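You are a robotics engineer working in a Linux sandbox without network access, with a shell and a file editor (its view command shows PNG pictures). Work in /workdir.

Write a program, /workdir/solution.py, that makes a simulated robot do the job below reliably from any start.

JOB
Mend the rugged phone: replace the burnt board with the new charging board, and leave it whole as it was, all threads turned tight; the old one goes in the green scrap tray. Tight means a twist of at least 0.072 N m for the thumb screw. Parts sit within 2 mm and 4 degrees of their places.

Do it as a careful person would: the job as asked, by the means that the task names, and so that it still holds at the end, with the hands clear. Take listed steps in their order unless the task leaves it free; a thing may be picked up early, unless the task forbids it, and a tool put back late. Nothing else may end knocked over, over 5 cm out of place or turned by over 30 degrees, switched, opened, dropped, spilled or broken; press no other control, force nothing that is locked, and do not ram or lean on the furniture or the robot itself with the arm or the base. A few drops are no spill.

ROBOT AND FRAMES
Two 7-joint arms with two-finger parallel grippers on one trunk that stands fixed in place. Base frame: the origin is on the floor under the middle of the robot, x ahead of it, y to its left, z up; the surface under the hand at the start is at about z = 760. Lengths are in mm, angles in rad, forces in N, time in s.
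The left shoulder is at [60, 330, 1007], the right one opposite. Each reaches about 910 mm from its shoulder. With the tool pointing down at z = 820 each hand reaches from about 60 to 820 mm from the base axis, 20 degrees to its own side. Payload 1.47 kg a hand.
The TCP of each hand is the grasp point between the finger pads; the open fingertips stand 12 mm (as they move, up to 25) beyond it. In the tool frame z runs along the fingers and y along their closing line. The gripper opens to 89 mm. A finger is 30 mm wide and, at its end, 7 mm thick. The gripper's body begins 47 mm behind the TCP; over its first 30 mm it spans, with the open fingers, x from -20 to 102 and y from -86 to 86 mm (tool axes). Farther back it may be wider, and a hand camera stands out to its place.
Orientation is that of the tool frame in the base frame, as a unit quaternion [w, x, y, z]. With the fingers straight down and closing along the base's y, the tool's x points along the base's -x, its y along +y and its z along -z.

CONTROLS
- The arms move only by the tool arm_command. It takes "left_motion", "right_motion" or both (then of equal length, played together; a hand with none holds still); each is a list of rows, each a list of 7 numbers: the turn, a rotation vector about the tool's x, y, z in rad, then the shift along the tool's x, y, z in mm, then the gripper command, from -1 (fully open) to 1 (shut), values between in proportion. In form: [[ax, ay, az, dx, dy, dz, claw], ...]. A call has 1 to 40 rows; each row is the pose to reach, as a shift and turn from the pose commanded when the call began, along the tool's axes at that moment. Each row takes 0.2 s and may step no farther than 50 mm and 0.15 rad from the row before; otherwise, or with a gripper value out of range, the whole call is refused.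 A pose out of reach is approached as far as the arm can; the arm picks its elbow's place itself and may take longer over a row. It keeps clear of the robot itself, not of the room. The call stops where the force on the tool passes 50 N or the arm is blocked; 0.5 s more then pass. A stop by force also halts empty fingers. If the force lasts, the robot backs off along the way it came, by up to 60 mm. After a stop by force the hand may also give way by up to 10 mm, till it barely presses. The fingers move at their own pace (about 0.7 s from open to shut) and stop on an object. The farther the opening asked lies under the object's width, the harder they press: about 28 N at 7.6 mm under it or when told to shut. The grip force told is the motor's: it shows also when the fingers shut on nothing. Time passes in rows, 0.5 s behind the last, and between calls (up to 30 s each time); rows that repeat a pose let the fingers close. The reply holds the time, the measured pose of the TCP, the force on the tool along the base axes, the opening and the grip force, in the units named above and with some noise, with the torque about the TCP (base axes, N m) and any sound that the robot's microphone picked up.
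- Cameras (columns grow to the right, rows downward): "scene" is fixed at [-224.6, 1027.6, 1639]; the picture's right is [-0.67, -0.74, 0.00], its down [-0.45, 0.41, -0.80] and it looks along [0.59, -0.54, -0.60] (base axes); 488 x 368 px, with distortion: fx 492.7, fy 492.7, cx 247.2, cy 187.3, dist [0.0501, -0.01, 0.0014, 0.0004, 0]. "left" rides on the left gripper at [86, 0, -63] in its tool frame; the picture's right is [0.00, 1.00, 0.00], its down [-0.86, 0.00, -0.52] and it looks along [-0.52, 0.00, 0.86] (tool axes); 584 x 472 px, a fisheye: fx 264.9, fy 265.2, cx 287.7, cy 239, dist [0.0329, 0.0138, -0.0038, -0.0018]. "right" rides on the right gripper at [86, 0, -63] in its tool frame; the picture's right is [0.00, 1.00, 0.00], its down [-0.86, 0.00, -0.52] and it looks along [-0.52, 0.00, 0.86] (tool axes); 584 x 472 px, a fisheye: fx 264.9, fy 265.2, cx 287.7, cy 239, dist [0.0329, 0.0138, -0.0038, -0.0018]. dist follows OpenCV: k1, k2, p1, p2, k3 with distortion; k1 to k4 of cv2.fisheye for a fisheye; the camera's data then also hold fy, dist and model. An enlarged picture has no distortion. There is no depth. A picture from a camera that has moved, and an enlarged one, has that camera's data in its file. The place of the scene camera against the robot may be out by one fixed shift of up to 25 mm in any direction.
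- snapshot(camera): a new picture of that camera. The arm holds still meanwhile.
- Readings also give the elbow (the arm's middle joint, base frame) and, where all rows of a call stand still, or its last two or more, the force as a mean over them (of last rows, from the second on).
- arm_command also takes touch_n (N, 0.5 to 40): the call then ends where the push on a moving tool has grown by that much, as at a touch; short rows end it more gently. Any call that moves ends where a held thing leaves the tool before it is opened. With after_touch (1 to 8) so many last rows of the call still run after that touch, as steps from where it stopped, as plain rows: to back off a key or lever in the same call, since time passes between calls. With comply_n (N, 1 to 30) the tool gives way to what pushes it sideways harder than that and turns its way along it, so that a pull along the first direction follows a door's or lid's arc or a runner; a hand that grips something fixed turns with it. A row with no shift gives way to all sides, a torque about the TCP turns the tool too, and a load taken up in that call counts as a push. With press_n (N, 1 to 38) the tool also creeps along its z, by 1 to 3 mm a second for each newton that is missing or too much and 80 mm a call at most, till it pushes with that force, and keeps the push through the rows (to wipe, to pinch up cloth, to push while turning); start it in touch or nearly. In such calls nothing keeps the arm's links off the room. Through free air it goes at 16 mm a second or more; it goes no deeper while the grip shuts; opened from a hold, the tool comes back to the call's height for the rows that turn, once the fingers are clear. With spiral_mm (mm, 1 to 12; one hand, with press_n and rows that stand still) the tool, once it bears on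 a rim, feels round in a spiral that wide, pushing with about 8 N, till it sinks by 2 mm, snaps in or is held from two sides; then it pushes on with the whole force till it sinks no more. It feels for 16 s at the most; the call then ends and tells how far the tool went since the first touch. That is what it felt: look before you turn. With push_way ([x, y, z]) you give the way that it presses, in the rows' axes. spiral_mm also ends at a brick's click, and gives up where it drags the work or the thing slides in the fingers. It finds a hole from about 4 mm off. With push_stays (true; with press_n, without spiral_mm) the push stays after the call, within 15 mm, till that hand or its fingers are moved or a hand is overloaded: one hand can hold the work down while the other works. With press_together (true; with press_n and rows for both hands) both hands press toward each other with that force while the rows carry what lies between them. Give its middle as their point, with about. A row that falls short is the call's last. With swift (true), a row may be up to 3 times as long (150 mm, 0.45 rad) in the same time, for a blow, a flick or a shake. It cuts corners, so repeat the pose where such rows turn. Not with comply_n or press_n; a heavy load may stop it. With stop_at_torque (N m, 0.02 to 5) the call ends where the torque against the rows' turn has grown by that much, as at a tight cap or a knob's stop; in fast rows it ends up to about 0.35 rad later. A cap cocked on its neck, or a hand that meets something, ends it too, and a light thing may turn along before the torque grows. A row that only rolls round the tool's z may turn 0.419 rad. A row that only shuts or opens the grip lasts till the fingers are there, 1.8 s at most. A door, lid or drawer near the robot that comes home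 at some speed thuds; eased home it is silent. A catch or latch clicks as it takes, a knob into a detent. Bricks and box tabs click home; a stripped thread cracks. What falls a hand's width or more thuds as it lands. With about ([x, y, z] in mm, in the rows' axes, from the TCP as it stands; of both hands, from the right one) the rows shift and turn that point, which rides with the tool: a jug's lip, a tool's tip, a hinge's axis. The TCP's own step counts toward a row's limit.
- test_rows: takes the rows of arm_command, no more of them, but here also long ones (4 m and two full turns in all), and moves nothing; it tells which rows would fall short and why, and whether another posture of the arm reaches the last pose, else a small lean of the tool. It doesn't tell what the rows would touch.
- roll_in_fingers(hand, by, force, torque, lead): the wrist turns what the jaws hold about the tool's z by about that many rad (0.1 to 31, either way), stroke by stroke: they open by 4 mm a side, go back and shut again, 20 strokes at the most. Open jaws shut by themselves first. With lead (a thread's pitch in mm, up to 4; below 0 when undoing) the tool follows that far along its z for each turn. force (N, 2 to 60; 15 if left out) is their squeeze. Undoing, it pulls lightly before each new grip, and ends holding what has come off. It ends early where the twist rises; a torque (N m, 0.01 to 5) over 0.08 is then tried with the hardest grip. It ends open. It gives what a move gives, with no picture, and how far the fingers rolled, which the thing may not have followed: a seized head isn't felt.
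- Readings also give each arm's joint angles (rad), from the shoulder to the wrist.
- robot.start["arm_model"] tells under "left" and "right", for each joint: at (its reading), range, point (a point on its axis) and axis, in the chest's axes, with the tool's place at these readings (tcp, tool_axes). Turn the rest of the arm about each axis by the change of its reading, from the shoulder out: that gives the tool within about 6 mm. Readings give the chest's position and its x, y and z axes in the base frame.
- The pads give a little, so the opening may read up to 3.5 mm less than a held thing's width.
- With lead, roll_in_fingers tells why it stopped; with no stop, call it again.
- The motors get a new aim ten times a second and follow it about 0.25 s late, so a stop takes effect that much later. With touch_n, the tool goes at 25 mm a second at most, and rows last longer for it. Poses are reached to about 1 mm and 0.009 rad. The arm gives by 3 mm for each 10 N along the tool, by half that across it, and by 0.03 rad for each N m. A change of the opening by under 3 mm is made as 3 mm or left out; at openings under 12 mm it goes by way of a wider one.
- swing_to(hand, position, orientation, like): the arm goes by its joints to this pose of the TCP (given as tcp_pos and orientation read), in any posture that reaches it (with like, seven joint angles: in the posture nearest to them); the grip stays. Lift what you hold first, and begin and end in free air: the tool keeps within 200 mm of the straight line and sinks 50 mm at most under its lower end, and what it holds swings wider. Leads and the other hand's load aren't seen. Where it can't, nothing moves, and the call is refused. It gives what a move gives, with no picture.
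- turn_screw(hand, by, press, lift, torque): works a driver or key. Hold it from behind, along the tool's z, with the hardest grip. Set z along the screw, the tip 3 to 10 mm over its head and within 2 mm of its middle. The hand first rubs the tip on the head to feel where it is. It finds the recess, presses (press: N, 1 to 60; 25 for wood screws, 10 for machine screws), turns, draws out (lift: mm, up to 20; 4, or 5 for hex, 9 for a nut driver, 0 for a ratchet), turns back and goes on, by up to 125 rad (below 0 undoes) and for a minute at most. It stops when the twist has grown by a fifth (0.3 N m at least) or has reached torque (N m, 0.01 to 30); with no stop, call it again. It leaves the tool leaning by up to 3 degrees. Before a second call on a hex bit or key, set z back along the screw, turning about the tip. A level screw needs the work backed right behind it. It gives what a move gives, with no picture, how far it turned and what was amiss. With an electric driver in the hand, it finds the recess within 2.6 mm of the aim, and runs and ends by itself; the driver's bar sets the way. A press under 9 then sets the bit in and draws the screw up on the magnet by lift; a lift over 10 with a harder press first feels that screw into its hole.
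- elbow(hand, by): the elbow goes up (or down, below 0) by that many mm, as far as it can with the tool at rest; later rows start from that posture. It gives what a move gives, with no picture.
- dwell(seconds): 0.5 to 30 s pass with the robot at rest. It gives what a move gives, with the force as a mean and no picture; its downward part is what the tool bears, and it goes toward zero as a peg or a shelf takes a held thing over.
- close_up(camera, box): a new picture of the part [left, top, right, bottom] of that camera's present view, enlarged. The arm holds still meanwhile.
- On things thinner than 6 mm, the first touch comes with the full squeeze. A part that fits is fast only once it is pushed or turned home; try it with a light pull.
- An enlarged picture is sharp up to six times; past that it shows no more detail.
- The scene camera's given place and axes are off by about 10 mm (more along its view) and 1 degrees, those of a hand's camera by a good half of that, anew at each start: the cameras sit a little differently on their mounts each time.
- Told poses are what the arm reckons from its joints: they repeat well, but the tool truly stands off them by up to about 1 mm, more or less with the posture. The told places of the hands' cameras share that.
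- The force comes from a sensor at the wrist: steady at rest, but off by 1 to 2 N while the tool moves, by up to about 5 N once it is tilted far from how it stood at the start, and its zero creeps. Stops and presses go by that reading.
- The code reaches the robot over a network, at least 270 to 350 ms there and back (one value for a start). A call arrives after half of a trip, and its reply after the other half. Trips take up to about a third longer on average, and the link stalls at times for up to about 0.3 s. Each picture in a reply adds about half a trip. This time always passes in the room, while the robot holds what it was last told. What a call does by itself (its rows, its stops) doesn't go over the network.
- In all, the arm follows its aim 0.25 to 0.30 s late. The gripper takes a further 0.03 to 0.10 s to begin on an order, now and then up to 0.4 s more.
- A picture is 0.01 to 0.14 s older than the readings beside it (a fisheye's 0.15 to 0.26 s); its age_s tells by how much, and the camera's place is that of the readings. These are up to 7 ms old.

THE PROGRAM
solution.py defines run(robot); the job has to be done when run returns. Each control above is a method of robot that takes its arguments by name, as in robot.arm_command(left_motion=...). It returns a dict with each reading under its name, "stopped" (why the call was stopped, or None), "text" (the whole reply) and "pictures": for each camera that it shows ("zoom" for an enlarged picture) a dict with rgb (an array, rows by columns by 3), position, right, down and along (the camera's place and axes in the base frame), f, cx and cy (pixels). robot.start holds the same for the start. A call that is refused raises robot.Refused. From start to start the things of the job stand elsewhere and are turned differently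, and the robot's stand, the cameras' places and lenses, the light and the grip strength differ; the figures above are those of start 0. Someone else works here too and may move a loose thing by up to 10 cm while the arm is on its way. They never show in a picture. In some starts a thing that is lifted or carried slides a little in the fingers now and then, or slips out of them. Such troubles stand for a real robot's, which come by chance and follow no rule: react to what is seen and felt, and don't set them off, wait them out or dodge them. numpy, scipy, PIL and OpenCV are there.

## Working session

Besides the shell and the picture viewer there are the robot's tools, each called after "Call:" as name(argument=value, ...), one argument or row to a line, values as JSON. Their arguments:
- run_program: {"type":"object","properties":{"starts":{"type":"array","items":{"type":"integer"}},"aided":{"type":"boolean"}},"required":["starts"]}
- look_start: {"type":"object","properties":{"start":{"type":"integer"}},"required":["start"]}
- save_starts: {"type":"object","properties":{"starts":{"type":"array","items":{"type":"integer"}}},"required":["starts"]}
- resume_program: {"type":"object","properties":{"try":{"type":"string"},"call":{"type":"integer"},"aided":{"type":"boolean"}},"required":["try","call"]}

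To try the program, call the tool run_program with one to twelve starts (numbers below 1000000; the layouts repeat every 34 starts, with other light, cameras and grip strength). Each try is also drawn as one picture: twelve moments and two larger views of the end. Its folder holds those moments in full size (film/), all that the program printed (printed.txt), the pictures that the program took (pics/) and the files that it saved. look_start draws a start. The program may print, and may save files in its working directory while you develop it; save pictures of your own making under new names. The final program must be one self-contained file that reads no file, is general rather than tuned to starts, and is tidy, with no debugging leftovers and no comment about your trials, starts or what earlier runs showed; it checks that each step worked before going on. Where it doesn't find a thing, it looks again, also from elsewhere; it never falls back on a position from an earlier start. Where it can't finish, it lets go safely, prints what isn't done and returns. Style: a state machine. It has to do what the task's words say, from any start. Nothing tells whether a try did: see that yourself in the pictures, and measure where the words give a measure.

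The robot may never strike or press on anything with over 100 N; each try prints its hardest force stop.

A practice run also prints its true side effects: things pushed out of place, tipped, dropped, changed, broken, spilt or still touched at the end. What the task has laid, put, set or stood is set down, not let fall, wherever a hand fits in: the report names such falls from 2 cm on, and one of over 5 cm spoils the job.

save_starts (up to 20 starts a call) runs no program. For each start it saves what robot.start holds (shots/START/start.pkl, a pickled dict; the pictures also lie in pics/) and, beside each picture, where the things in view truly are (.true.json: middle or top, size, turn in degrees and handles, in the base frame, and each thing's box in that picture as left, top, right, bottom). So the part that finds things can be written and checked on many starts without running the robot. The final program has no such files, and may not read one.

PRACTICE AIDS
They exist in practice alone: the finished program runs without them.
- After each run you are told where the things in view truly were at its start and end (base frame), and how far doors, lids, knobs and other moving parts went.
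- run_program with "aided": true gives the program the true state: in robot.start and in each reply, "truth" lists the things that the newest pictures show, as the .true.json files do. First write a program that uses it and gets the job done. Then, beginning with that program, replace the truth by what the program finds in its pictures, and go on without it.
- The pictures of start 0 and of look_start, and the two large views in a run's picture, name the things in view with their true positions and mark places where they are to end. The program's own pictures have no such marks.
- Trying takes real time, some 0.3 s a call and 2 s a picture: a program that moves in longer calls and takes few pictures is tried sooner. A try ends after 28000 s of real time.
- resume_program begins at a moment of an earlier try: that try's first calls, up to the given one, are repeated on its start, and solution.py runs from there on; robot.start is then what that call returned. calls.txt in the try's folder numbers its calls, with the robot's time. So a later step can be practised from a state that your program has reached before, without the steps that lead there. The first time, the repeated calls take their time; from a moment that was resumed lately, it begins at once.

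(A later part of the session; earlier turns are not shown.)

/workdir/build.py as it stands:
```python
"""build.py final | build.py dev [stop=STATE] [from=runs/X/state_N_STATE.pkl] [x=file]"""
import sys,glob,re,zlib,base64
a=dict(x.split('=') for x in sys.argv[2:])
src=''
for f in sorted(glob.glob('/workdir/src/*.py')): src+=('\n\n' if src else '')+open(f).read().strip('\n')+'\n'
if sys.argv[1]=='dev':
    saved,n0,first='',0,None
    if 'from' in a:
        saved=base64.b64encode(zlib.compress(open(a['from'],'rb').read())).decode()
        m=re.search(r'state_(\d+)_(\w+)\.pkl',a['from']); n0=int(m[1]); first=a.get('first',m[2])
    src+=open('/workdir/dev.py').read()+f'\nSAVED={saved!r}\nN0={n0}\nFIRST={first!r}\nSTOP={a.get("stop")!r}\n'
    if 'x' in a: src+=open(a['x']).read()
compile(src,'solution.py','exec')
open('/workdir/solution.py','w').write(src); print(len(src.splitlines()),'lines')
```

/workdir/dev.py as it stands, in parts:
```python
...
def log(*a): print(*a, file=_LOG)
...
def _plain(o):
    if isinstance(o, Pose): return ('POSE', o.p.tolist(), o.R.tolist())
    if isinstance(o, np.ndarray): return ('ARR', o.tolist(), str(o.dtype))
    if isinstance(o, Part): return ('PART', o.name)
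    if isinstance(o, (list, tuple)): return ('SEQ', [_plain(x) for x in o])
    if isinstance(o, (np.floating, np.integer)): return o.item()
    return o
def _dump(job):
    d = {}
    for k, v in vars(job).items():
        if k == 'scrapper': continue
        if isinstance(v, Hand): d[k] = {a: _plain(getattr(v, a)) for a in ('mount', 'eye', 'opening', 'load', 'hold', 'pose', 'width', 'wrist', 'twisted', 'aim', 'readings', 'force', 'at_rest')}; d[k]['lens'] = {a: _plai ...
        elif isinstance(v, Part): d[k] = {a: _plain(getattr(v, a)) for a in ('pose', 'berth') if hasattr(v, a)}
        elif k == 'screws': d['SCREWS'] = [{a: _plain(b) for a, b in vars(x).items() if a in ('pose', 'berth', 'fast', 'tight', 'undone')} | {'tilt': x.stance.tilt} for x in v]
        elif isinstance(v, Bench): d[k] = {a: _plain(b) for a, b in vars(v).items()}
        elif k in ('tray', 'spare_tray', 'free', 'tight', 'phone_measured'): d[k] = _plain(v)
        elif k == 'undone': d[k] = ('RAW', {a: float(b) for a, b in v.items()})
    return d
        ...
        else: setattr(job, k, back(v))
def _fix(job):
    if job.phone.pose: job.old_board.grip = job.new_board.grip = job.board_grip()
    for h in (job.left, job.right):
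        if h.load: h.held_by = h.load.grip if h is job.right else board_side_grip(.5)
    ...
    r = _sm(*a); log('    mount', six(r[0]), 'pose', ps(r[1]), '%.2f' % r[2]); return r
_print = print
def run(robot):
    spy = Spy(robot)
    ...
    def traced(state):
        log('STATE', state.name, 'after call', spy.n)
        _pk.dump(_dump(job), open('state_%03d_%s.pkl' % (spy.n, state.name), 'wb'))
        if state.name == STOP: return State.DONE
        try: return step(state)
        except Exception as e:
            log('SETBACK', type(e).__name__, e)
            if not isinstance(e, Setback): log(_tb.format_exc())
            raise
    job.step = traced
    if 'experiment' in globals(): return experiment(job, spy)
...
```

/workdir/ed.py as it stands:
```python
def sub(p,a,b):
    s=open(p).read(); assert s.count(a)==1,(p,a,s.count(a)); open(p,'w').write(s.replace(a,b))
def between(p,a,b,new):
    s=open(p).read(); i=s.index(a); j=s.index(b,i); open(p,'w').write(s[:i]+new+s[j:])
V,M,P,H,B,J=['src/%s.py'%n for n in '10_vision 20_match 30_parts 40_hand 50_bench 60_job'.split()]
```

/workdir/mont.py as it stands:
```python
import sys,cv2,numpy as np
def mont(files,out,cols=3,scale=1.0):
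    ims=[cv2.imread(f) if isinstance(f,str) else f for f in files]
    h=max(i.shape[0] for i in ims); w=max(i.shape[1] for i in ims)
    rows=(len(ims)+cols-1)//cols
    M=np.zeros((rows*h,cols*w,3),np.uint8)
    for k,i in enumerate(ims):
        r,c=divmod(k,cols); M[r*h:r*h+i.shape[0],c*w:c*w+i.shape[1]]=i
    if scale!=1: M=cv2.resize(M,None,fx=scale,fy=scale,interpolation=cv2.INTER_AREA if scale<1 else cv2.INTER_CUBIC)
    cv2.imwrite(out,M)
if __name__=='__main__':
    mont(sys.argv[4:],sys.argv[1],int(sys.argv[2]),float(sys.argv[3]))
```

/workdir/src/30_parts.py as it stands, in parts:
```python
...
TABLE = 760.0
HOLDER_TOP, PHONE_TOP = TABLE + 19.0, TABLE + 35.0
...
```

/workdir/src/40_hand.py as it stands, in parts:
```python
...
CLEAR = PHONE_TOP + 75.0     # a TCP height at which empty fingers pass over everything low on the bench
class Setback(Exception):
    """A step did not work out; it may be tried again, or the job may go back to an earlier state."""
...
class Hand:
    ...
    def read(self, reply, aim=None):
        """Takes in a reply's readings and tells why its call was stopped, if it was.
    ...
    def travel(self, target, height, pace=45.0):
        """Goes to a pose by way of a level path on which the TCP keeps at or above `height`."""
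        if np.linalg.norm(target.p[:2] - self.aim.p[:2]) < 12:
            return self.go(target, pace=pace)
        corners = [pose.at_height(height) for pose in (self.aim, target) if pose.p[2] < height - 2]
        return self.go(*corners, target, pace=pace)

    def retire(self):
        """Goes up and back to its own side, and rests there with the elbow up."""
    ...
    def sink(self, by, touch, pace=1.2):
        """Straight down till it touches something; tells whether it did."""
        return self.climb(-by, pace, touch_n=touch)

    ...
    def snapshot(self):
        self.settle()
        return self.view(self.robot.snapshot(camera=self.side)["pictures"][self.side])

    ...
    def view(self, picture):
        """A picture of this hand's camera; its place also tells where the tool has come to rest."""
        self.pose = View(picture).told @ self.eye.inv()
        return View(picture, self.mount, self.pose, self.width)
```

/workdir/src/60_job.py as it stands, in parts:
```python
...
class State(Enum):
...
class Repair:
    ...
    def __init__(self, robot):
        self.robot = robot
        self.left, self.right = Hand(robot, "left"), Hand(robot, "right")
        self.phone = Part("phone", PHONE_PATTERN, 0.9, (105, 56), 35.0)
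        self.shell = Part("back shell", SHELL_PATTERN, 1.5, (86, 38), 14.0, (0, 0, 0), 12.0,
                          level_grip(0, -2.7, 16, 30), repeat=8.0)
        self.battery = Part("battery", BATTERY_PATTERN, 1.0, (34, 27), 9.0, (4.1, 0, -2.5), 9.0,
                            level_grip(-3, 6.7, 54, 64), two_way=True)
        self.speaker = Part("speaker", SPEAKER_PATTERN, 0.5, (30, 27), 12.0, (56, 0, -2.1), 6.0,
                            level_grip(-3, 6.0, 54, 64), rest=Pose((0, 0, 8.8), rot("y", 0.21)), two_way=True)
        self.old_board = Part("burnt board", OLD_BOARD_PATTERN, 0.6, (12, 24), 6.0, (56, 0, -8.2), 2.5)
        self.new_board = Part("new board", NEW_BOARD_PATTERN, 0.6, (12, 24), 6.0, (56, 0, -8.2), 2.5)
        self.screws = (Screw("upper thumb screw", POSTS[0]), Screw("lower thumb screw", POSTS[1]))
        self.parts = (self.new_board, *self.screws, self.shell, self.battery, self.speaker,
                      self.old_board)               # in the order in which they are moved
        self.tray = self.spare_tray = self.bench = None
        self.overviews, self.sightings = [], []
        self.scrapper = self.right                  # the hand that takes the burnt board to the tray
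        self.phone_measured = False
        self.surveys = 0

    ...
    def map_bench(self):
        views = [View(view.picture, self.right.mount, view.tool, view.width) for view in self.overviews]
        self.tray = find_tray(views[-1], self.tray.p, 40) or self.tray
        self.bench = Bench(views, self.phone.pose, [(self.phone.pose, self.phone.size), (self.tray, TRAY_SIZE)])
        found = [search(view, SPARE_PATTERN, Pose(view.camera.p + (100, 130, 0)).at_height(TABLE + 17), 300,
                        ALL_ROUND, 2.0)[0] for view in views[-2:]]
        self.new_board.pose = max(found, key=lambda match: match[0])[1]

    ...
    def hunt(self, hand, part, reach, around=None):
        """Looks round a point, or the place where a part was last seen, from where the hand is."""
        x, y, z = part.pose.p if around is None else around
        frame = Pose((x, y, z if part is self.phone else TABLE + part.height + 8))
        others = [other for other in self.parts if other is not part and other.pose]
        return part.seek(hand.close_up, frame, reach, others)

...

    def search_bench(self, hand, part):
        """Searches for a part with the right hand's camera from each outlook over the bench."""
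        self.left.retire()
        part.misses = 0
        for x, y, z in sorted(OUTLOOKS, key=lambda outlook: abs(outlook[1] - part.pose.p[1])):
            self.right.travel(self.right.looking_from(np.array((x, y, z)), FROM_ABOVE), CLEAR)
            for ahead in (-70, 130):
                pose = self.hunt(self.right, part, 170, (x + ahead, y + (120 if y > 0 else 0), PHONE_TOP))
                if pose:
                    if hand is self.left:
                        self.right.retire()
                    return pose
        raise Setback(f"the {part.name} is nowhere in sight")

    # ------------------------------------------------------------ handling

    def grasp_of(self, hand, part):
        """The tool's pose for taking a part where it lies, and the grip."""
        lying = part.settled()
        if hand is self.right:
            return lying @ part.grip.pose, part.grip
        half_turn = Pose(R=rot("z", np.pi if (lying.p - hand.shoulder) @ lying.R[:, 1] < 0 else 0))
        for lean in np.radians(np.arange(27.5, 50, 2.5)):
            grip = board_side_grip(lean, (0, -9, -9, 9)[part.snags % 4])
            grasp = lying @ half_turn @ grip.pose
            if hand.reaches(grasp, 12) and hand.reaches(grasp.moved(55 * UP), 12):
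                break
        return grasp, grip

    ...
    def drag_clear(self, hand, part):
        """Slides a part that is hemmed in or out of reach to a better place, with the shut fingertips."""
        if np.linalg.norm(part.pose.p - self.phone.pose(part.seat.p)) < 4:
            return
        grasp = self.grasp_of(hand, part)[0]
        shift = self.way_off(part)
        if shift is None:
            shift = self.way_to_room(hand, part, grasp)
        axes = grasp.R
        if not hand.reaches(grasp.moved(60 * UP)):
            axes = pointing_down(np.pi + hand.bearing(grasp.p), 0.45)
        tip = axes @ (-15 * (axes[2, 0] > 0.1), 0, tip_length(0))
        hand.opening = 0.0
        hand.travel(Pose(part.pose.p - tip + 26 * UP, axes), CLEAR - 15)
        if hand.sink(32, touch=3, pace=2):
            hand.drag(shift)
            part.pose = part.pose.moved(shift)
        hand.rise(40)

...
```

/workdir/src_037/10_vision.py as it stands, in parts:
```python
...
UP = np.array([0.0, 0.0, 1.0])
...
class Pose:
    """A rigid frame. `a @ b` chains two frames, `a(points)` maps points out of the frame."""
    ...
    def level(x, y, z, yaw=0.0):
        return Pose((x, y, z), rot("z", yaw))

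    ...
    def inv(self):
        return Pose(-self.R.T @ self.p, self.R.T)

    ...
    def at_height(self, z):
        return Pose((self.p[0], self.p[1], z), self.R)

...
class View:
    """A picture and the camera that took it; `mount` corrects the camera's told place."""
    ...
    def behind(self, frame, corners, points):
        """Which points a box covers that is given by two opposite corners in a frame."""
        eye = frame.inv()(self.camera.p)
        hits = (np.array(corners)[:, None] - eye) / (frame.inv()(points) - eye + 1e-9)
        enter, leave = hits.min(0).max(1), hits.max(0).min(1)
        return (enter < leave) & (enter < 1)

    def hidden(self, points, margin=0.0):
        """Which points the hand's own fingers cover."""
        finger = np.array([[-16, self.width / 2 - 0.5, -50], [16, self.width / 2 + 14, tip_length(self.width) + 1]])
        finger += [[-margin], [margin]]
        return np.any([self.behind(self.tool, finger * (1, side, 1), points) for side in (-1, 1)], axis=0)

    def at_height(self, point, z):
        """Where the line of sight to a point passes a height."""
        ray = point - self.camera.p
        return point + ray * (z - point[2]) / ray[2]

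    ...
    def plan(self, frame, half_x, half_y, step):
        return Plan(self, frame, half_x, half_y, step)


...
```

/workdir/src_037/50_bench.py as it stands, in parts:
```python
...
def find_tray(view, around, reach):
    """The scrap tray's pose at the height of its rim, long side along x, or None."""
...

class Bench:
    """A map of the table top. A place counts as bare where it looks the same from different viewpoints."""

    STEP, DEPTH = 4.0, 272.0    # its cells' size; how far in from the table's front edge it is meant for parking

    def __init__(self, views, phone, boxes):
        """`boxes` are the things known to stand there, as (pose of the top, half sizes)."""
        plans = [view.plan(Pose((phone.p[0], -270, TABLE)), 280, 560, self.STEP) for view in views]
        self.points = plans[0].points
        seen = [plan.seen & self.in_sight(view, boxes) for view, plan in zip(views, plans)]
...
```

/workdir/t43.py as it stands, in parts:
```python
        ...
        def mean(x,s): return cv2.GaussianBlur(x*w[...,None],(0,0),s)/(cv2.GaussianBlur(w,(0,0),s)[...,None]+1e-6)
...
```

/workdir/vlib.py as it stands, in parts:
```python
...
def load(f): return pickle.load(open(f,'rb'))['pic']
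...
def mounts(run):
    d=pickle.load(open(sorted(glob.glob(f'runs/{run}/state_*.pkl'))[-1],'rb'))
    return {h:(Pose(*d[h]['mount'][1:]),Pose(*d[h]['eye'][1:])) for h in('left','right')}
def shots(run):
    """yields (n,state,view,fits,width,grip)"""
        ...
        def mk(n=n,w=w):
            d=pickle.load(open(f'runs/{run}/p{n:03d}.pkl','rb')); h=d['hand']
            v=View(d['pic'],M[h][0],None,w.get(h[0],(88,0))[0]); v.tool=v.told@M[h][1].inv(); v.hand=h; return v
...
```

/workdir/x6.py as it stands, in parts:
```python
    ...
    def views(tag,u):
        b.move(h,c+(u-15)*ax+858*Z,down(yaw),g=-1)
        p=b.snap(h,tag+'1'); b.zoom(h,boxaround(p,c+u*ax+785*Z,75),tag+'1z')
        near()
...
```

```bash
cd /workdir; for s in 159 161 164; do echo == $s; grep -n "CHAOS\|TRUE speaker\|SETBACK\|TRUE red" runs/040_start$s/log.txt | cut -c1-120 | awk '/CHAOS drop speaker/{f=1} f' | head -24; done; cat pv.py; cat vlib.py
```

```text
== 159
454:CHAOS drop speaker row 8 of 10
457:      TRUE speaker box [534.0, -411.0, 777.0] -73.0 50
459:SETBACK Setback the speaker slipped out of the fingers
853:SETBACK Setback the speaker is nowhere in sight
1242:SETBACK Setback the speaker is nowhere in sight
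1632:SETBACK Setback the speaker is nowhere in sight
2019:SETBACK Setback the speaker is nowhere in sight
2411:SETBACK Setback the speaker is nowhere in sight
2803:SETBACK Setback the speaker is nowhere in sight
3191:SETBACK Setback the speaker is nowhere in sight
3581:SETBACK Setback the speaker is nowhere in sight
3969:SETBACK Setback the speaker is nowhere in sight
== 161
363:CHAOS drop speaker row 3 of 6
366:      TRUE speaker box [552.0, -245.0, 766.0] 64.0 180
368:SETBACK Setback the speaker slipped out of the fingers
750:SETBACK Setback the speaker is nowhere in sight
1138:SETBACK Setback the speaker is nowhere in sight
1529:SETBACK Setback the speaker is nowhere in sight
1917:SETBACK Setback the speaker is nowhere in sight
2304:SETBACK Setback the speaker is nowhere in sight
2691:SETBACK Setback the speaker is nowhere in sight
3069:SETBACK Setback the speaker is nowhere in sight
3456:SETBACK Setback the speaker is nowhere in sight
3842:SETBACK Setback the speaker is nowhere in sight
== 164
436:CHAOS drop speaker row 1 of 8
438:      TRUE speaker box [495.0, -322.0, 764.0] -92.0 12
440:SETBACK Setback the speaker slipped out of the fingers
458:      TRUE speaker box [496.0, -321.0, 764.0] -91.0 11
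460:      TRUE speaker box [496.0, -322.0, 776.0] -91.0 11
461:CHAOS drop speaker row 6 of 8
464:      TRUE speaker box [541.0, -224.0, 778.0] -104.0 34
466:SETBACK Setback the speaker slipped out of the fingers
869:SETBACK Setback the speaker is nowhere in sight
1273:SETBACK Setback the speaker is nowhere in sight
1677:SETBACK Setback the speaker is nowhere in sight
1758:      TRUE speaker box [540.0, -224.0, 778.0] -104.0 33
1760:      TRUE speaker box [541.0, -224.0, 790.0] -104.0 33
1761:CHAOS drop speaker row 10 of 10
1763:      TRUE speaker box [591.0, -192.0, 787.0] -76.0 0
1765:SETBACK Setback the speaker slipped out of the fingers
1783:      TRUE speaker box [590.0, -192.0, 787.0] -77.0 1
1785:      TRUE speaker box [588.0, -192.0, 798.0] -77.0 0
1787:      TRUE speaker box [591.0, -192.0, 809.0] -77.0 0
1789:      TRUE speaker box [591.0, -192.0, 808.0] -77.0 1
1795:      TRUE speaker box [591.0, -192.0, 795.0] -75.0 1
1797:      TRUE speaker box [591.0, -192.0, 787.0] -75.0 1
1799:      TRUE speaker box [591.0, -192.0, 787.0] -75.0 0
1841:      TRUE speaker box [591.0, -192.0, 787.0] -76.0 0
"""pv.py RUN n n n ... -> montage of the program's pictures in v/a.png"""
import sys,pickle,cv2,numpy as np
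ims=[]
for a in sys.argv[1:]:
    if '_' in a: run=a; continue
    im=np.ascontiguousarray(np.asarray(pickle.load(open('runs/%s/p%03d.pkl'%(run,int(a)),'rb'))['pic']['rgb'])[...,::-1])
    im=cv2.resize(im,(int(im.shape[1]*430/im.shape[0]),430),interpolation=cv2.INTER_AREA); cv2.putText(im,a,(4,16),0,.6,(0,255,255),2); ims.append(im)
rows=[np.hstack(ims[i:i+3]) for i in range(0,len(ims),3)]; W=max(r.shape[1] for r in rows)
cv2.imwrite('v/a.png',np.vstack([np.pad(r,((0,0),(0,W-r.shape[1]),(0,0))) for r in rows]))
import numpy as np, cv2, pickle, glob, sys, time
from scipy.spatial.transform import Rotation
from scipy.optimize import least_squares
from scipy import ndimage
from mont import mont
for f in sorted(glob.glob('/workdir/src/[0-8]*.py')): exec(compile(open(f).read(),f,'exec'))
def load(f): return pickle.load(open(f,'rb'))['pic']
def grid(plan,every=10):
    im=np.ascontiguousarray(np.clip(plan.rgb,0,255).astype(np.uint8)[...,::-1]); ov=im.copy()
    hx,hy=plan.middle*plan.step
    for x in range(-int(hx//every)*every,int(hx)+1,every):
        c=int(round(x/plan.step+plan.middle[0])); cv2.line(ov,(c,0),(c,im.shape[0]),(255,255,0),1); cv2.putText(im,str(x),(c+2,12),0,.4,(0,255,255),1)
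    for y in range(-int(hy//every)*every,int(hy)+1,every):
        c=int(round(y/plan.step+plan.middle[1])); cv2.line(ov,(0,c),(im.shape[1],c),(255,255,0),1); cv2.putText(im,str(y),(2,c-2),0,.4,(0,255,255),1)
    return cv2.addWeighted(im,.7,ov,.3,0)
np.set_printoptions(precision=2,suppress=True,linewidth=160)
def Rq(q): return Rotation.from_quat([q[1],q[2],q[3],q[0]]).as_matrix()
NOM=Pose((86,0,-63),np.column_stack([[0,1,0],[-.8549,0,-.5188],[-.5188,0,.8549]]))
def lv(f,h=None,mount=None,w=88.8):
    v=View(load(f),mount,None,w); v.tool=v.told@NOM.inv(); return v
def ps(p): return '%s yaw %.2f tilt %.2f'%(p.p,np.degrees(p.yaw),np.degrees(p.tilt))
def six(m): return '%s %s'%(m.p,np.degrees(Rotation.from_matrix(m.R).as_rotvec()))
def overlay(v,pat,pose):
    im=np.ascontiguousarray(np.clip(v.rgb,0,255).astype(np.uint8)[...,::-1])
    e=Edges(v,pat,pose,0.6); ok=np.zeros(len(pat.points),bool); ok[np.where(e.used)[0]]=np.abs(e.misses(pose))<np.maximum(.3,.8/e.scale)
    for p,vis,o in zip(v.project(pose(pat.points)),e.visible,ok):
        cv2.circle(im,(int(p[0]),int(p[1])),1,(0,255,0) if o else (0,0,255) if vis else (255,128,0),-1)
    return im
import re
def mounts(run):
    d=pickle.load(open(sorted(glob.glob(f'runs/{run}/state_*.pkl'))[-1],'rb'))
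    return {h:(Pose(*d[h]['mount'][1:]),Pose(*d[h]['eye'][1:])) for h in('left','right')}
def shots(run):
    """yields (n,state,view,fits,width,grip)"""
    M=mounts(run); L=open(f'runs/{run}/log.txt').read().split('\n'); state=''; w={}; out=[]
    for l in L:
        if l.startswith('STATE'): state=l.split()[1]
        m=re.match(r'\s+#(\d+) t(\d+) (\w) .* w([\d.]+)/(\d+)',l)
        if m: w[m[3]]=(float(m[4]),int(m[5]))
        m=re.match(r'\s+#(\d+) (close_up|snapshot)',l)
        if m: out.append([int(m[1]),state,dict(w),[]])
        m=re.match(r'\s+fit \[(.*?)\] yaw (\S+) tilt (\S+) (\S+)',l)
        if m and out: out[-1][3].append((Pose.level(*map(float,m[1].split()),np.radians(float(m[2]))),float(m[3]),float(m[4])))
    for n,state,w,fits in out:
        def mk(n=n,w=w):
            d=pickle.load(open(f'runs/{run}/p{n:03d}.pkl','rb')); h=d['hand']
            v=View(d['pic'],M[h][0],None,w.get(h[0],(88,0))[0]); v.tool=v.told@M[h][1].inv(); v.hand=h; return v
        yield n,state,mk,fits,w.get('r',(88,0))
```

```bash
cd /workdir && sed -n 459,560p runs/040_start159/log.txt | grep "close_up\| r [0-9]*r" | cut -c1-110 | head -24; echo; sed -n 368,440p runs/040_start161/log.txt | grep "close_up\| r [0-9]*r" | cut -c1-110 | head -14; echo; sed -n 466,530p runs/040_start164/log.txt | grep "close_up\| r [0-9]*r" | cut -c1-110 | head -14
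```

```text
  #221 t463 r 2r[ -0.    -0.    -0.    33.21  -0.36 -31.79  -0.24]  -> [542.0, -324.9, 863.0] F[0.2, 0.5, -0.3
  #222 t465 r 2r[ 0.    0.    0.    0.    0.    0.   -0.24]  -> [542.0, -324.9, 863.0] F[0.16, 0.5, -0.4] Mz 0
  #223 close_up [222, 26, 359, 163]
  #224 close_up [257, 286, 317, 346]
  #225 t467 r 1r[  0.     0.     0.   -33.07   0.24 -19.8   -0.44]  -> [547.8, -357.3, 882.7] F[0.0, 0.6, -0.3
  #226 t469 r 2r[ 0.    0.    0.    0.    0.    0.   -0.44]  -> [547.8, -357.3, 882.7] F[0.04, 0.64, -0.35] Mz
  #227 close_up [204, 164, 371, 330]
  #228 close_up [168, 88, 409, 328]
  #229 close_up [164, 151, 309, 296]
  #230 close_up [166, 160, 309, 303]
  #231 close_up [161, 144, 308, 290]
  #232 close_up [266, 179, 405, 317]
  #233 t491 r 3r[  -0.     -0.      0.     -0.07   -0.15 -110.03   -0.44]  -> [547.2, -357.7, 992.4] F[0.1, 0.
  #234 t492 r 2r[ 0.    0.    0.    0.    0.    0.   -0.44]  -> [547.4, -357.7, 992.8] F[0.23, 0.61, -0.25] Mz
  #235 close_up [138, 4, 438, 304]
  #236 close_up [189, 0, 298, 108]
  #237 close_up [206, 130, 302, 227]
  #238 close_up [274, 148, 368, 242]
  #239 close_up [195, 11, 303, 119]
  #240 t514 r 3r[  -0.     -0.      0.      0.03    0.08 -100.05   -0.44]  -> [547.3, -357.7, 1092.4] F[0.1, 0
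  #241 t515 r 2r[ 0.    0.    0.    0.    0.    0.   -0.44]  -> [547.3, -357.6, 1092.8] F[0.32, 0.43, -0.13] M
  #242 close_up [115, 0, 462, 346]
  #243 close_up [220, 32, 300, 111]
  #244 close_up [279, 136, 350, 208]

  #181 t387 r 2r[ -0.    -0.17  -0.    11.42  -0.21 -50.64  -0.44]  -> [582.0, -239.9, 883.4] F[0.2, 0.3, 0.0]
  #182 t388 r 2r[ 0.    0.    0.    0.    0.    0.   -0.44]  -> [581.8, -239.8, 883.0] F[0.29, 0.15, -0.03] Mz
  #183 close_up [212, 163, 375, 326]
  #184 close_up [174, 86, 411, 323]
  #185 close_up [194, 127, 347, 280]
  #186 close_up [176, 123, 329, 276]
  #187 close_up [186, 125, 340, 278]
  #188 close_up [194, 135, 345, 286]
  #189 t410 r 3r[   0.      0.     -0.     -0.22   -0.22 -109.94   -0.44]  -> [580.8, -239.8, 992.8] F[0.3, -0
  #190 t411 r 2r[ 0.    0.    0.    0.    0.    0.   -0.44]  -> [581.0, -239.7, 993.0] F[0.06, -0.04, -0.11] M
  #191 close_up [142, 4, 439, 301]
  #192 close_up [232, 66, 337, 172]
  #193 close_up [169, 140, 259, 230]
  #194 close_up [228, 117, 327, 216]

  #238 t478 r 2r[  0.     0.    -0.    32.34   0.1  -32.19  -0.24]  -> [584.5, -163.9, 863.8] F[-0.3, -0.3, -0
  #239 t480 r 2r[ 0.    0.    0.    0.    0.    0.   -0.24]  -> [584.0, -163.1, 863.5] F[-0.2, -0.33, -0.13] M
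  #240 close_up [217, 31, 351, 165]
  #241 close_up [255, 286, 315, 346]
  #242 t483 r 1r[  0.    -0.     0.01 -32.78  -0.22 -19.59  -0.44]  -> [592.4, -195.3, 883.4] F[-0.4, -0.2, -0
  #243 t484 r 2r[ 0.    0.    0.    0.    0.    0.   -0.44]  -> [592.3, -195.3, 883.3] F[-0.26, -0.29, -0.29] 
  #244 close_up [202, 166, 365, 329]
  #245 close_up [166, 91, 402, 327]
  #246 close_up [265, 181, 401, 317]
  #247 close_up [265, 153, 408, 296]
  #248 close_up [265, 163, 405, 303]
  #249 close_up [266, 145, 410, 289]
  #250 t506 r 3r[   0.     -0.      0.      0.25   -0.07 -109.82   -0.44]  -> [591.8, -194.8, 992.1] F[-0.1, -
  #251 t507 r 2r[ 0.    0.    0.    0.    0.    0.   -0.44]  -> [592.3, -194.8, 992.7] F[-0.23, 0.01, 0.17] Mz
```

```bash
cd /workdir && python3 pv.py 040_start159 228 235 229 040_start161 184 191 186 040_start164 245 247 249
```

```text
(no output)
```

View /workdir/v/a.png

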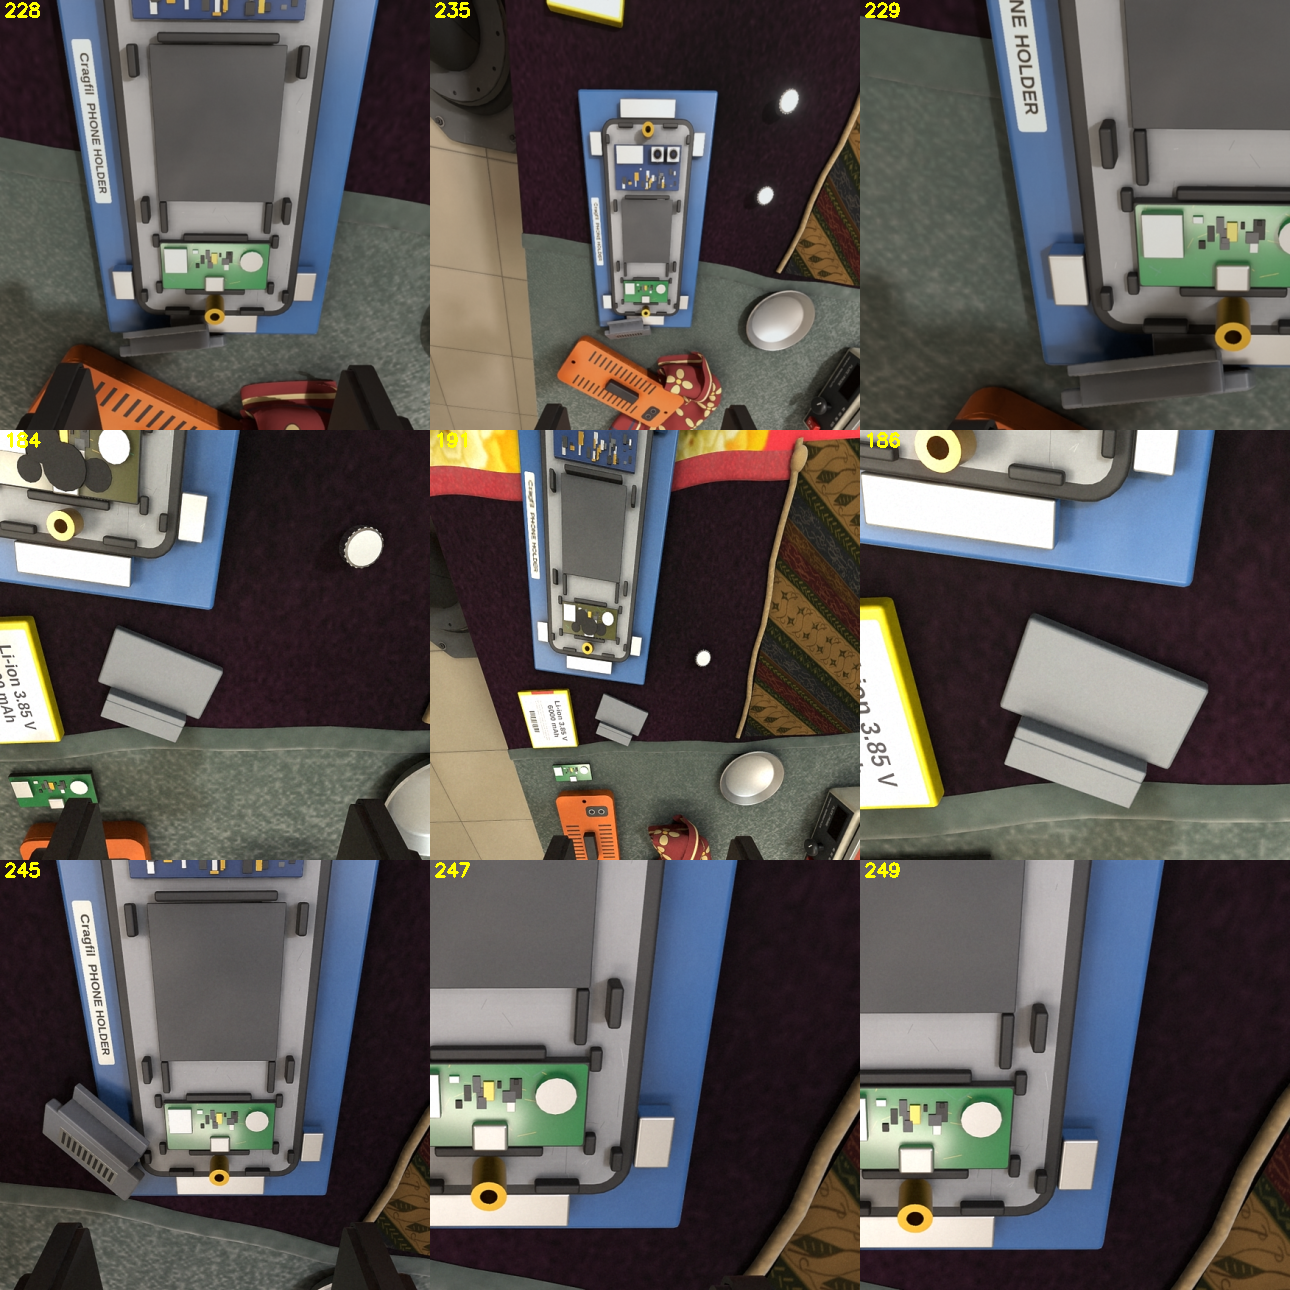

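```bash
cd /workdir && cat > e4.py <<'EOF'
from ed import *
sub(B, '''class Bench:
''', '''def newcomer(before, after, around, boxes):
    """The largest thing, as (area, place), that has turned up near a point between two views from one place."""
    old, new = (view.plan(Pose((*around[:2], TABLE + 14)), 150, 150, 2.0) for view in (before, after))
    beyond = 2 * new.points.reshape(-1, 3) - after.camera.p
    known = np.any([after.hidden(beyond, 4), *(after.behind(*box, beyond) for box in boxes)], axis=0)
    change = np.log((new.rgb + 30) / (old.rgb + 30))
    change = np.linalg.norm(change - np.median(change, axis=(0, 1)), axis=2)
    changed = (change > 0.15) & new.seen & ~known.reshape(change.shape)
    labels, _ = ndimage.label(ndimage.binary_opening(ndimage.binary_closing(changed), iterations=3))
    areas = np.bincount(labels.ravel())[1:] * new.step ** 2
    return (areas.max(), new.points[labels == areas.argmax() + 1].mean(0)) if len(areas) else (0, around)


class Bench:
''')
EOF
python3 e4.py && cat > t60.py <<'EOF'
from vlib import *
import dev_load
for run,truth in (('040_start159',(534,-411)),('040_start161',(552,-245)),('040_start164',(541,-224))):
    S=list(shots(run))
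    ov=[mk() for n,st,mk,f,w in S if st=='SURVEY']; ov=[v for v in ov if v.picture.get('model')=='fisheye']
    L=open(f'runs/{run}/log.txt').read(); k=L.index('nowhere in sight'); last=int(re.findall(r'#(\d+)',L[:k])[-1])
    d=pickle.load(open([f for f in sorted(glob.glob(f'runs/{run}/state_*.pkl')) if int(f.split('_')[-3 if f.count('_')>3 else -2])<=last][-1],'rb'))
    boxes=[]
    def box(p,size,h): boxes.append((Pose(*p[1:]),[[-size[0]-6,-size[1]-6,-h],[size[0]+6,size[1]+6,6]]))
    for key,size,h in (('shell',(86,38),14),('battery',(34,27),9),('new_board',(12,24),6),('old_board',(12,24),6)):
        if d[key]['pose']: box(d[key]['pose'],size,h)
    for s in d['SCREWS']: box(s['pose'],(7,7),16)
    box(d['phone']['pose'],(86,38),14)
    around=np.array(d['speaker']['pose'][1]); ims=[]
    for o in ov:
        c=[v for v in (mk() for n,st,mk,f,w in S if last-70<n<=last) if np.linalg.norm(v.camera.p-o.camera.p)<4 and v.picture['f']<420]
        best=max(((newcomer(o,v,around,boxes),v) for v in c),key=lambda r:r[0][0],default=None)
        if best:
            print(run,o.camera.p,best[0],truth)
            ims.append(np.hstack([np.clip(x.plan(Pose((*around[:2],TABLE+14)),150,150,1.5).rgb,0,255).astype(np.uint8)[...,::-1] for x in (o,best[1])]))
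    cv2.imwrite('v/n%s.png'%run[-3:],np.hstack(ims[:3]))
a=[cv2.imread('v/n%d.png'%k) for k in (159,161,164)]; W=max(x.shape[1] for x in a)
cv2.imwrite('v/a.png',np.vstack([np.pad(x,((0,0),(0,W-x.shape[1]),(0,0))) for x in a]))
EOF
sed -i '/import dev_load/d' t60.py; python3 t60.py
```

```text
040_start159 [ 643.02 -548.46 1091.09] (np.float64(7400.0), array([ 623.27, -458.25,  774.  ])) (534, -411)
040_start159 [ 642.46 -358.03 1091.19] (np.float64(7996.0), array([ 471.14, -413.17,  774.  ])) (534, -411)
040_start159 [ 642.15 -168.73 1091.99] (np.float64(3128.0), array([ 432.96, -233.78,  774.  ])) (534, -411)
040_start159 [ 621.84   21.29 1091.18] (0, array([ 548.17, -360.5 ,  814.42])) (534, -411)
040_start161 [ 643.08 -544.77 1094.27] (np.float64(16176.0), array([ 629.97, -348.43,  774.  ])) (552, -245)
040_start161 [ 643.13 -355.09 1093.63] (np.float64(1700.0), array([ 590.08, -139.03,  774.  ])) (552, -245)
040_start161 [ 643.23 -164.8  1093.13] (np.float64(4104.0), array([ 543.32, -224.39,  774.  ])) (552, -245)
040_start161 [ 622.84   24.6  1093.33] (0, array([ 581.26, -242.88,  814.71])) (552, -245)
040_start164 [ 642.73 -551.14 1094.23] (np.float64(12572.0), array([ 591.77, -322.24,  774.  ])) (541, -224)
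040_start164 [ 642.43 -361.76 1094.83] (np.float64(4948.0), array([ 488.88, -312.15,  774.  ])) (541, -224)
040_start164 [ 642.23 -171.75 1094.53] (np.float64(5580.0), array([ 493.6 , -211.43,  774.  ])) (541, -224)
040_start164 [ 622.12   18.25 1094.13] (np.float64(1000.0), array([700.73, -64.98, 774.  ])) (541, -224)
```

View /workdir/v/a.png

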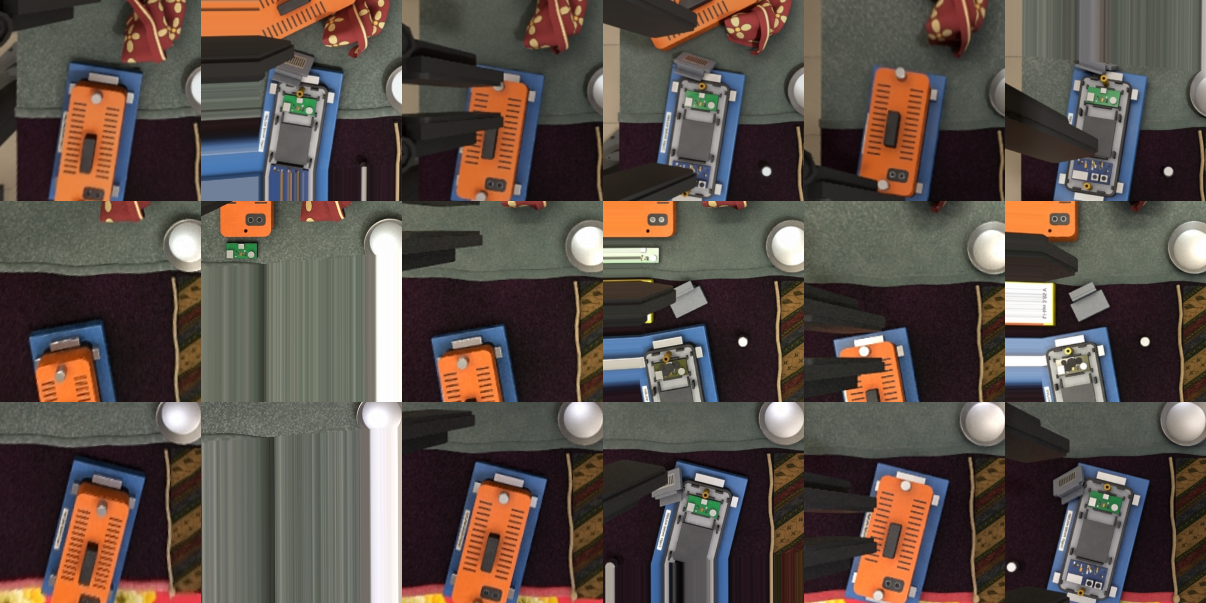

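```bash
cd /workdir && cat > e5.py <<'EOF'
from ed import *
between(J, "    def search_bench(self, hand, part):", "    # ------------------------------------------------------------ handling", '''    def search_bench(self, hand, part):
        """Searches for a part with the right hand's camera from each outlook over the bench.

        Something new that is not recognised there may be the part leaning steeply, so it is slid till it lies flat.
        """
        self.left.retire()
        part.misses, strangers = 0, []
        known = [(self.phone.pose, self.shell.size, 20)]
        known += [(other.pose, other.size, other.height) for other in self.parts if other is not part and other.pose]
        boxes = [(pose, [[*-size - 7, -height], [*size + 7, 7]]) for pose, size, height in known]
        for overview in sorted(self.overviews, key=lambda view: abs(view.camera.p[1] - part.pose.p[1])):
            self.right.opening = overview.width
            self.right.travel(overview.tool, CLEAR)
            strangers.append(newcomer(overview, self.right.snapshot(), part.pose.p, boxes))
            x, y, _ = overview.camera.p
            for ahead in (-70, 130):
                pose = self.hunt(self.right, part, 170, (x + ahead, y + (120 if y > 0 else 0), PHONE_TOP))
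                if pose:
                    if hand is self.left:
                        self.right.retire()
                    return pose
        area, place = max(strangers, key=lambda stranger: stranger[0])
        if area > 1.2 * part.size.prod():
            part.pose = Pose.level(*place, part.pose.yaw)
            self.drag_clear(self.right, part)
        raise Setback(f"the {part.name} is nowhere to be recognised")

''')
sub(J, '''        self.tray = find_tray(views[-1], self.tray.p, 40) or self.tray
        self.bench = Bench(views,''', '''        self.overviews, self.tray = views, find_tray(views[-1], self.tray.p, 40) or self.tray
        self.bench = Bench(views,''')
sub(J, '''        hand.travel(Pose(part.pose.p - tip + 26 * UP, axes), CLEAR - 15)
        if hand.sink(32, touch=3, pace=2):
''', '''        above = part.pose.at_height(max(part.pose.p[2] + 26, PHONE_TOP + 5)).p
        hand.travel(Pose(above - tip, axes), CLEAR - 15)
        if hand.sink(above[2] - TABLE - 1.5, touch=3, pace=2):
''')
EOF
python3 e5.py && python3 - <<'EOF'
import re
s=open('/workdir/dev.py').read()
if 'overviews' not in s:
    s=s.replace("""        elif k == 'undone':""","""        elif k == 'overviews' and v and job.bench: d[k] = ('RAW', [({a: (cv2.imencode('.jpg', np.asarray(b), [1, 93])[1].tobytes() if a == 'rgb' else np.asarray(b).tolist()) for a, b in x.picture.items()}, _plain(x.tool), float(x.width)) for x in v])
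        elif k == 'undone':""")
    s=s.replace("def _fix(job):\n","def _fix(job):\n    job.overviews = [View({**p, 'rgb': cv2.imdecode(np.frombuffer(p['rgb'], np.uint8), 1)}, job.right.mount, Pose(*t[1:]), w) for p, t, w in job.overviews]\n")
    s=s.replace("            log('SETBACK', type(e).__name__, e)\n","            log('SETBACK', type(e).__name__, e)\n            _lost[0] += 'nowhere' in str(e)\n            if _lost[0] >= 3: print('DEV ABORT', e); return State.DONE\n")
    s=s.replace("_print = print\n","_lost = [0]\n_nc = newcomer\ndef newcomer(*a):\n    r = _nc(*a); log('    NEWCOMER', *r); return r\n")
    open('/workdir/dev.py','w').write(s)
EOF
cat > addov.py <<'EOF'
from vlib import *
run,n=sys.argv[1:3]
f=glob.glob(f'runs/{run}/state_{n}_*.pkl')[0]; d=pickle.load(open(f,'rb'))
ov=[mk() for n,st,mk,fi,w in shots(run) if st=='SURVEY']; ov=[v for v in ov if v.picture.get('model')=='fisheye']
d['overviews']=('RAW',[({a:(cv2.imencode('.jpg',np.asarray(b),[1,93])[1].tobytes() if a=='rgb' else np.asarray(b).tolist()) for a,b in x.picture.items()},('POSE',x.tool.p.tolist(),x.tool.R.tolist()),float(x.width)) for x in ov])
pickle.dump(d,open(f,'wb')); print(f,len(ov))
EOF
ls runs/040_start159/state_2[12]* runs/040_start164/state_23*; python3 addov.py 040_start159 220; python3 addov.py 040_start164 237; python3 build.py dev from=runs/040_start159/state_220_SPEAKER_IN.pkl stop=BATTERY_IN
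```

```text
runs/040_start159/state_210_SPEAKER_IN.pkl
runs/040_start159/state_220_SPEAKER_IN.pkl
runs/040_start164/state_237_SPEAKER_IN.pkl
runs/040_start159/state_220_SPEAKER_IN.pkl 4
runs/040_start164/state_237_SPEAKER_IN.pkl 4
2019 lines
```

```bash
cd /workdir && cat > e6.py <<'EOF'
from ed import *
sub(B, '''    change = np.log((new.rgb + 30) / (old.rgb + 30))
    change = np.linalg.norm(change - np.median(change, axis=(0, 1)), axis=2)
    changed = (change > 0.15) & new.seen & ~known.reshape(change.shape)
''', '''    shift = np.log((new.rgb + 30) / (old.rgb + 30))
    changed = np.linalg.norm(shift - np.median(shift, axis=(0, 1)), axis=2) > 0.15
    changed &= new.seen & ~known.reshape(changed.shape)
''')
EOF
python3 e6.py; python3 build.py dev from=runs/040_start159/state_220_SPEAKER_IN.pkl stop=BATTERY_IN
```

```text
2019 lines
```

Call:
resume_program(
  try="040_start159",
  call=220,
  aided=true,
)

```text
start 159: the program ran to its end; ended at 1173 s after 249 calls; force stops 0; side effects: co cloth was pushed out of place; picture: runs/041_start159/film.png
truly, at the start (base frame, mm): phone holder middle [539.0, -305.0, 769.0], turned -81.0 degrees; rugged phone middle [539.0, -305.0, 783.0], turned -81.0 degrees; charging board middle [686.0, 88.0, 774.0], turned -85.0 degrees; back shell middle [539.0, -305.0, 794.0], turned -81.0 degrees; thumb screw middle [527.0, -229.0, 797.0], turned -81.0 degrees; thumb screw middle [551.0, -381.0, 797.0], turned -81.0 degrees; green scrap tray top [516.0, 58.0, 764.0], turned -109.0 degrees; scrap tray middle [516.0, 58.0, 772.0], turned -109.0 degrees; red cloth middle [609.0, -518.0, 786.0], its own corners [[618.0, -439.0, 762.0], [630.0, -522.0, 775.0], [559.0, -587.0, 760.0], [539.0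, -621.0, 812.0]], 22% lying open; screw dish middle [715.0, -375.0, 767.0], turned -90.0 degrees; spare part tray middle [683.0, 52.0, 767.0], turned -85.0 degrees
truly, at the end (base frame, mm): phone holder middle [539.0, -305.0, 769.0], turned -81.0 degrees; rugged phone middle [539.0, -305.0, 783.0], turned -81.0 degrees; charging board middle [548.0, -360.0, 784.0], turned -81.0 degrees; speaker box middle [534.0, -411.0, 777.0], turned -73.0 degrees; thick battery middle [470.0, -136.0, 764.0], turned -90.0 degrees; back shell middle [456.0, -542.0, 774.0], turned 123.0 degrees; thumb screw middle [635.0, -190.0, 768.0], turned 165.0 degrees; thumb screw middle [643.0, -254.0, 768.0], turned 161.0 degrees; burnt board middle [510.0, 57.0, 767.0], turned -180.0 degrees; green scrap tray top [516.0, 58.0, 764.0], turned -109.0 degrees; rugged phone leaflet middle [613.0, 437.0, 893.0], turned -107.0 degrees; red cloth middle [545.0, -559.0, 767.0], its own corners [[531.0, -502.0, 796.0], [588.0, -539.0, 761.0], [540.0, -603.0, 760.0], [507.0, -651.0, 768.0]], 19% lying open
truly, parts that move: charger switch turns from -12 (shut) to 12 (open) degrees: -12 at the start, -12 to -12 on the way, -12 at the end; temperature dial turns from 0 (shut) to 120 (open) degrees: 0 at the start, 0 to 0 on the way, 0 at the end; warming plate switch turns from -12 (shut) to 12 (open) degrees: -12 at the start, -12 to -12 on the way, -12 at the end; battery clip turns from 0 (shut) to 100 (open) degrees: -0 at the start, -0 to -0 on the way, -0 at the end; wallet flap turns from 178 (shut) to 0 (open) degrees: 0 at the start, 0 to 0 on the way, 0 at the end; tweezer leg turns from 0 (shut) to 3 (open) degrees: -0 at the start, -0 to -0 on the way, -0 at the end
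While fitting the speaker: the speaker is nowhere to be recognised
While fitting the speaker: the speaker is nowhere to be recognised
DEV ABORT the speaker is nowhere to be recognised
The phone is mended.
```

```bash
cd /workdir; grep -n "NEWCOMER\|SETBACK\|TRUE speaker\|press_n\|snapshot" runs/041_start159/log.txt | cut -c1-140 | head -40
```

```text
16:      TRUE speaker box [534.0, -411.0, 777.0] -73.0 50
140:  #249 snapshot 
142:    NEWCOMER 4296.0 [ 625.58 -465.78  774.  ]
217:  #262 snapshot 
218:    NEWCOMER 6756.0 [ 626.35 -460.93  774.  ]
295:  #275 snapshot 
296:    NEWCOMER 4504.0 [ 627.38 -461.94  774.  ]
373:  #288 snapshot 
374:    NEWCOMER 5036.0 [ 630.56 -458.15  774.  ]
428:SETBACK Setback the speaker is nowhere to be recognised
519:  #326 snapshot 
520:    NEWCOMER 7504.0 [ 631.32 -467.39  774.  ]
596:  #339 snapshot 
597:    NEWCOMER 7820.0 [ 637.5 -480.   774. ]
672:  #352 snapshot 
673:    NEWCOMER 9632.0 [ 639.59 -487.74  774.  ]
750:  #365 snapshot 
751:    NEWCOMER 8592.0 [ 639.14 -466.38  774.  ]
803:  #378 t911 r 21r[  0.     0.     0.   -17.97 -48.27  -0.02   1.  ] {'press_n': 3, 'push_way': [-0.0009399193322315225, -7.3120957335759
805:  #379 t916 r 21r[ -0.    -0.     0.   -17.97 -48.27  -0.02   1.  ] {'press_n': 3, 'push_way': [-0.0009399193322315225, -7.3120957335759
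807:  #380 t919 r 11r[  0.     0.    -0.    -9.41 -25.29  -0.01   1.  ] {'press_n': 3, 'push_way': [-0.0009399193322315225, -7.3120957335759
811:SETBACK Setback the speaker is nowhere to be recognised
902:  #414 snapshot 
903:    NEWCOMER 11680.0 [ 639.2  -479.45  774.  ]
976:  #427 snapshot 
977:    NEWCOMER 10940.0 [ 637.33 -484.36  774.  ]
1054:  #440 snapshot 
1055:    NEWCOMER 11600.0 [ 639.09 -473.42  774.  ]
1132:  #453 snapshot 
1133:    NEWCOMER 10492.0 [ 641.41 -460.29  774.  ]
1187:SETBACK Setback the speaker is nowhere to be recognised
```

```bash
cd /workdir && top -bn1 | head -12; ls -la --time-style=full-iso runs/041_start159/p2[2-4]?.pkl | awk '{print $7,$9}' | head -8; cat runs/041_start159/calls.txt | sed -n '1,3p;221,232p' | cut -c1-120; df -h /workdir | tail -1; cat > t61.py <<'EOF'
from vlib import *
run='041_start159'
d=pickle.load(open('runs/040_start159/state_220_SPEAKER_IN.pkl','rb'))
M=mounts('040_start159')
ov=[View({**p,'rgb':cv2.imdecode(np.frombuffer(p['rgb'],np.uint8),1)},M['right'][0],Pose(*t[1:]),w) for p,t,w in d['overviews'][1]]
around=np.array(d['speaker']['pose'][1]); ims=[]
for n in (249,262,275,288):
    v=View(load(f'runs/{run}/p{n}.pkl'),M['right'][0],None,12); v.tool=v.told@M['right'][1].inv()
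    o=min(ov,key=lambda o:np.linalg.norm(o.camera.p-v.camera.p))
    a,b=(x.plan(Pose((*around[:2],TABLE+14)),150,150,1).rgb for x in (o,v))
    s=np.log((b+30)/(a+30)); c=np.linalg.norm(s-np.median(s,axis=(0,1)),axis=2)
    ims.append(np.vstack([np.clip(x,0,255).astype(np.uint8)[...,::-1] for x in (a,b,np.dstack([c*600]*3))]))
cv2.imwrite('v/a.png',np.hstack(ims))
EOF
python3 t61.py
```

```text
top - 11:08:24 up 15:21,  0 users,  load average: 0.34, 0.35, 0.29
Tasks: 81 total, 1 running, 80 sleep, 0 d-sleep, 0 stopped, 0 zombie
%Cpu(s):  0.0 us,  0.0 sy,  0.0 ni, 95.1 id,  0.0 wa,  0.0 hi,  0.0 si,  4.9 st 
MiB Mem :   3984.7 total,   2823.1 free,    399.4 used,   1031.3 buff/cache     
MiB Swap:      0.0 total,      0.0 free,      0.0 used.   3585.3 avail Mem 

  PID USER      PR  NI    VIRT    RES    SHR S  %CPU  %MEM     TIME+ COMMAND
  441 root      20   0   21892  16316   5548 S   4.9   0.4   7:14.13 python3.13
11681 agent     20   0    8484   5576   3320 R   4.9   0.1   0:00.01 top
    1 root      10 -10   67548  14312  10036 S   0.0   0.4   5:22.70 process_a+
    2 root      20   0       0      0      0 S   0.0   0.0   0:00.01 kthreadd
    3 root      20   0       0      0      0 S   0.0   0.0   0:00.00 pool_work+
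10:36:54.367407345 runs/041_start159/p223.pkl
10:36:56.054229897 runs/041_start159/p224.pkl
10:37:01.630351235 runs/041_start159/p227.pkl
10:37:03.659552816 runs/041_start159/p228.pkl
10:37:05.907302299 runs/041_start159/p229.pkl
10:37:14.247482403 runs/041_start159/p230.pkl
10:37:22.196669897 runs/041_start159/p231.pkl
10:37:31.140701202 runs/041_start159/p232.pkl
1 3.7 s arm_command
2 8.8 s arm_command
3 12.9 s arm_command
221 463.4 s arm_command
222 464.7 s arm_command
223 465.0 s close_up
224 465.5 s close_up
225 467.4 s arm_command
226 468.7 s arm_command
227 469.0 s close_up
228 469.6 s close_up
229 470.4 s close_up
230 474.5 s close_up
231 478.2 s close_up
232 482.5 s close_up
/dev/vda        252G   17G   65G  21% /
```

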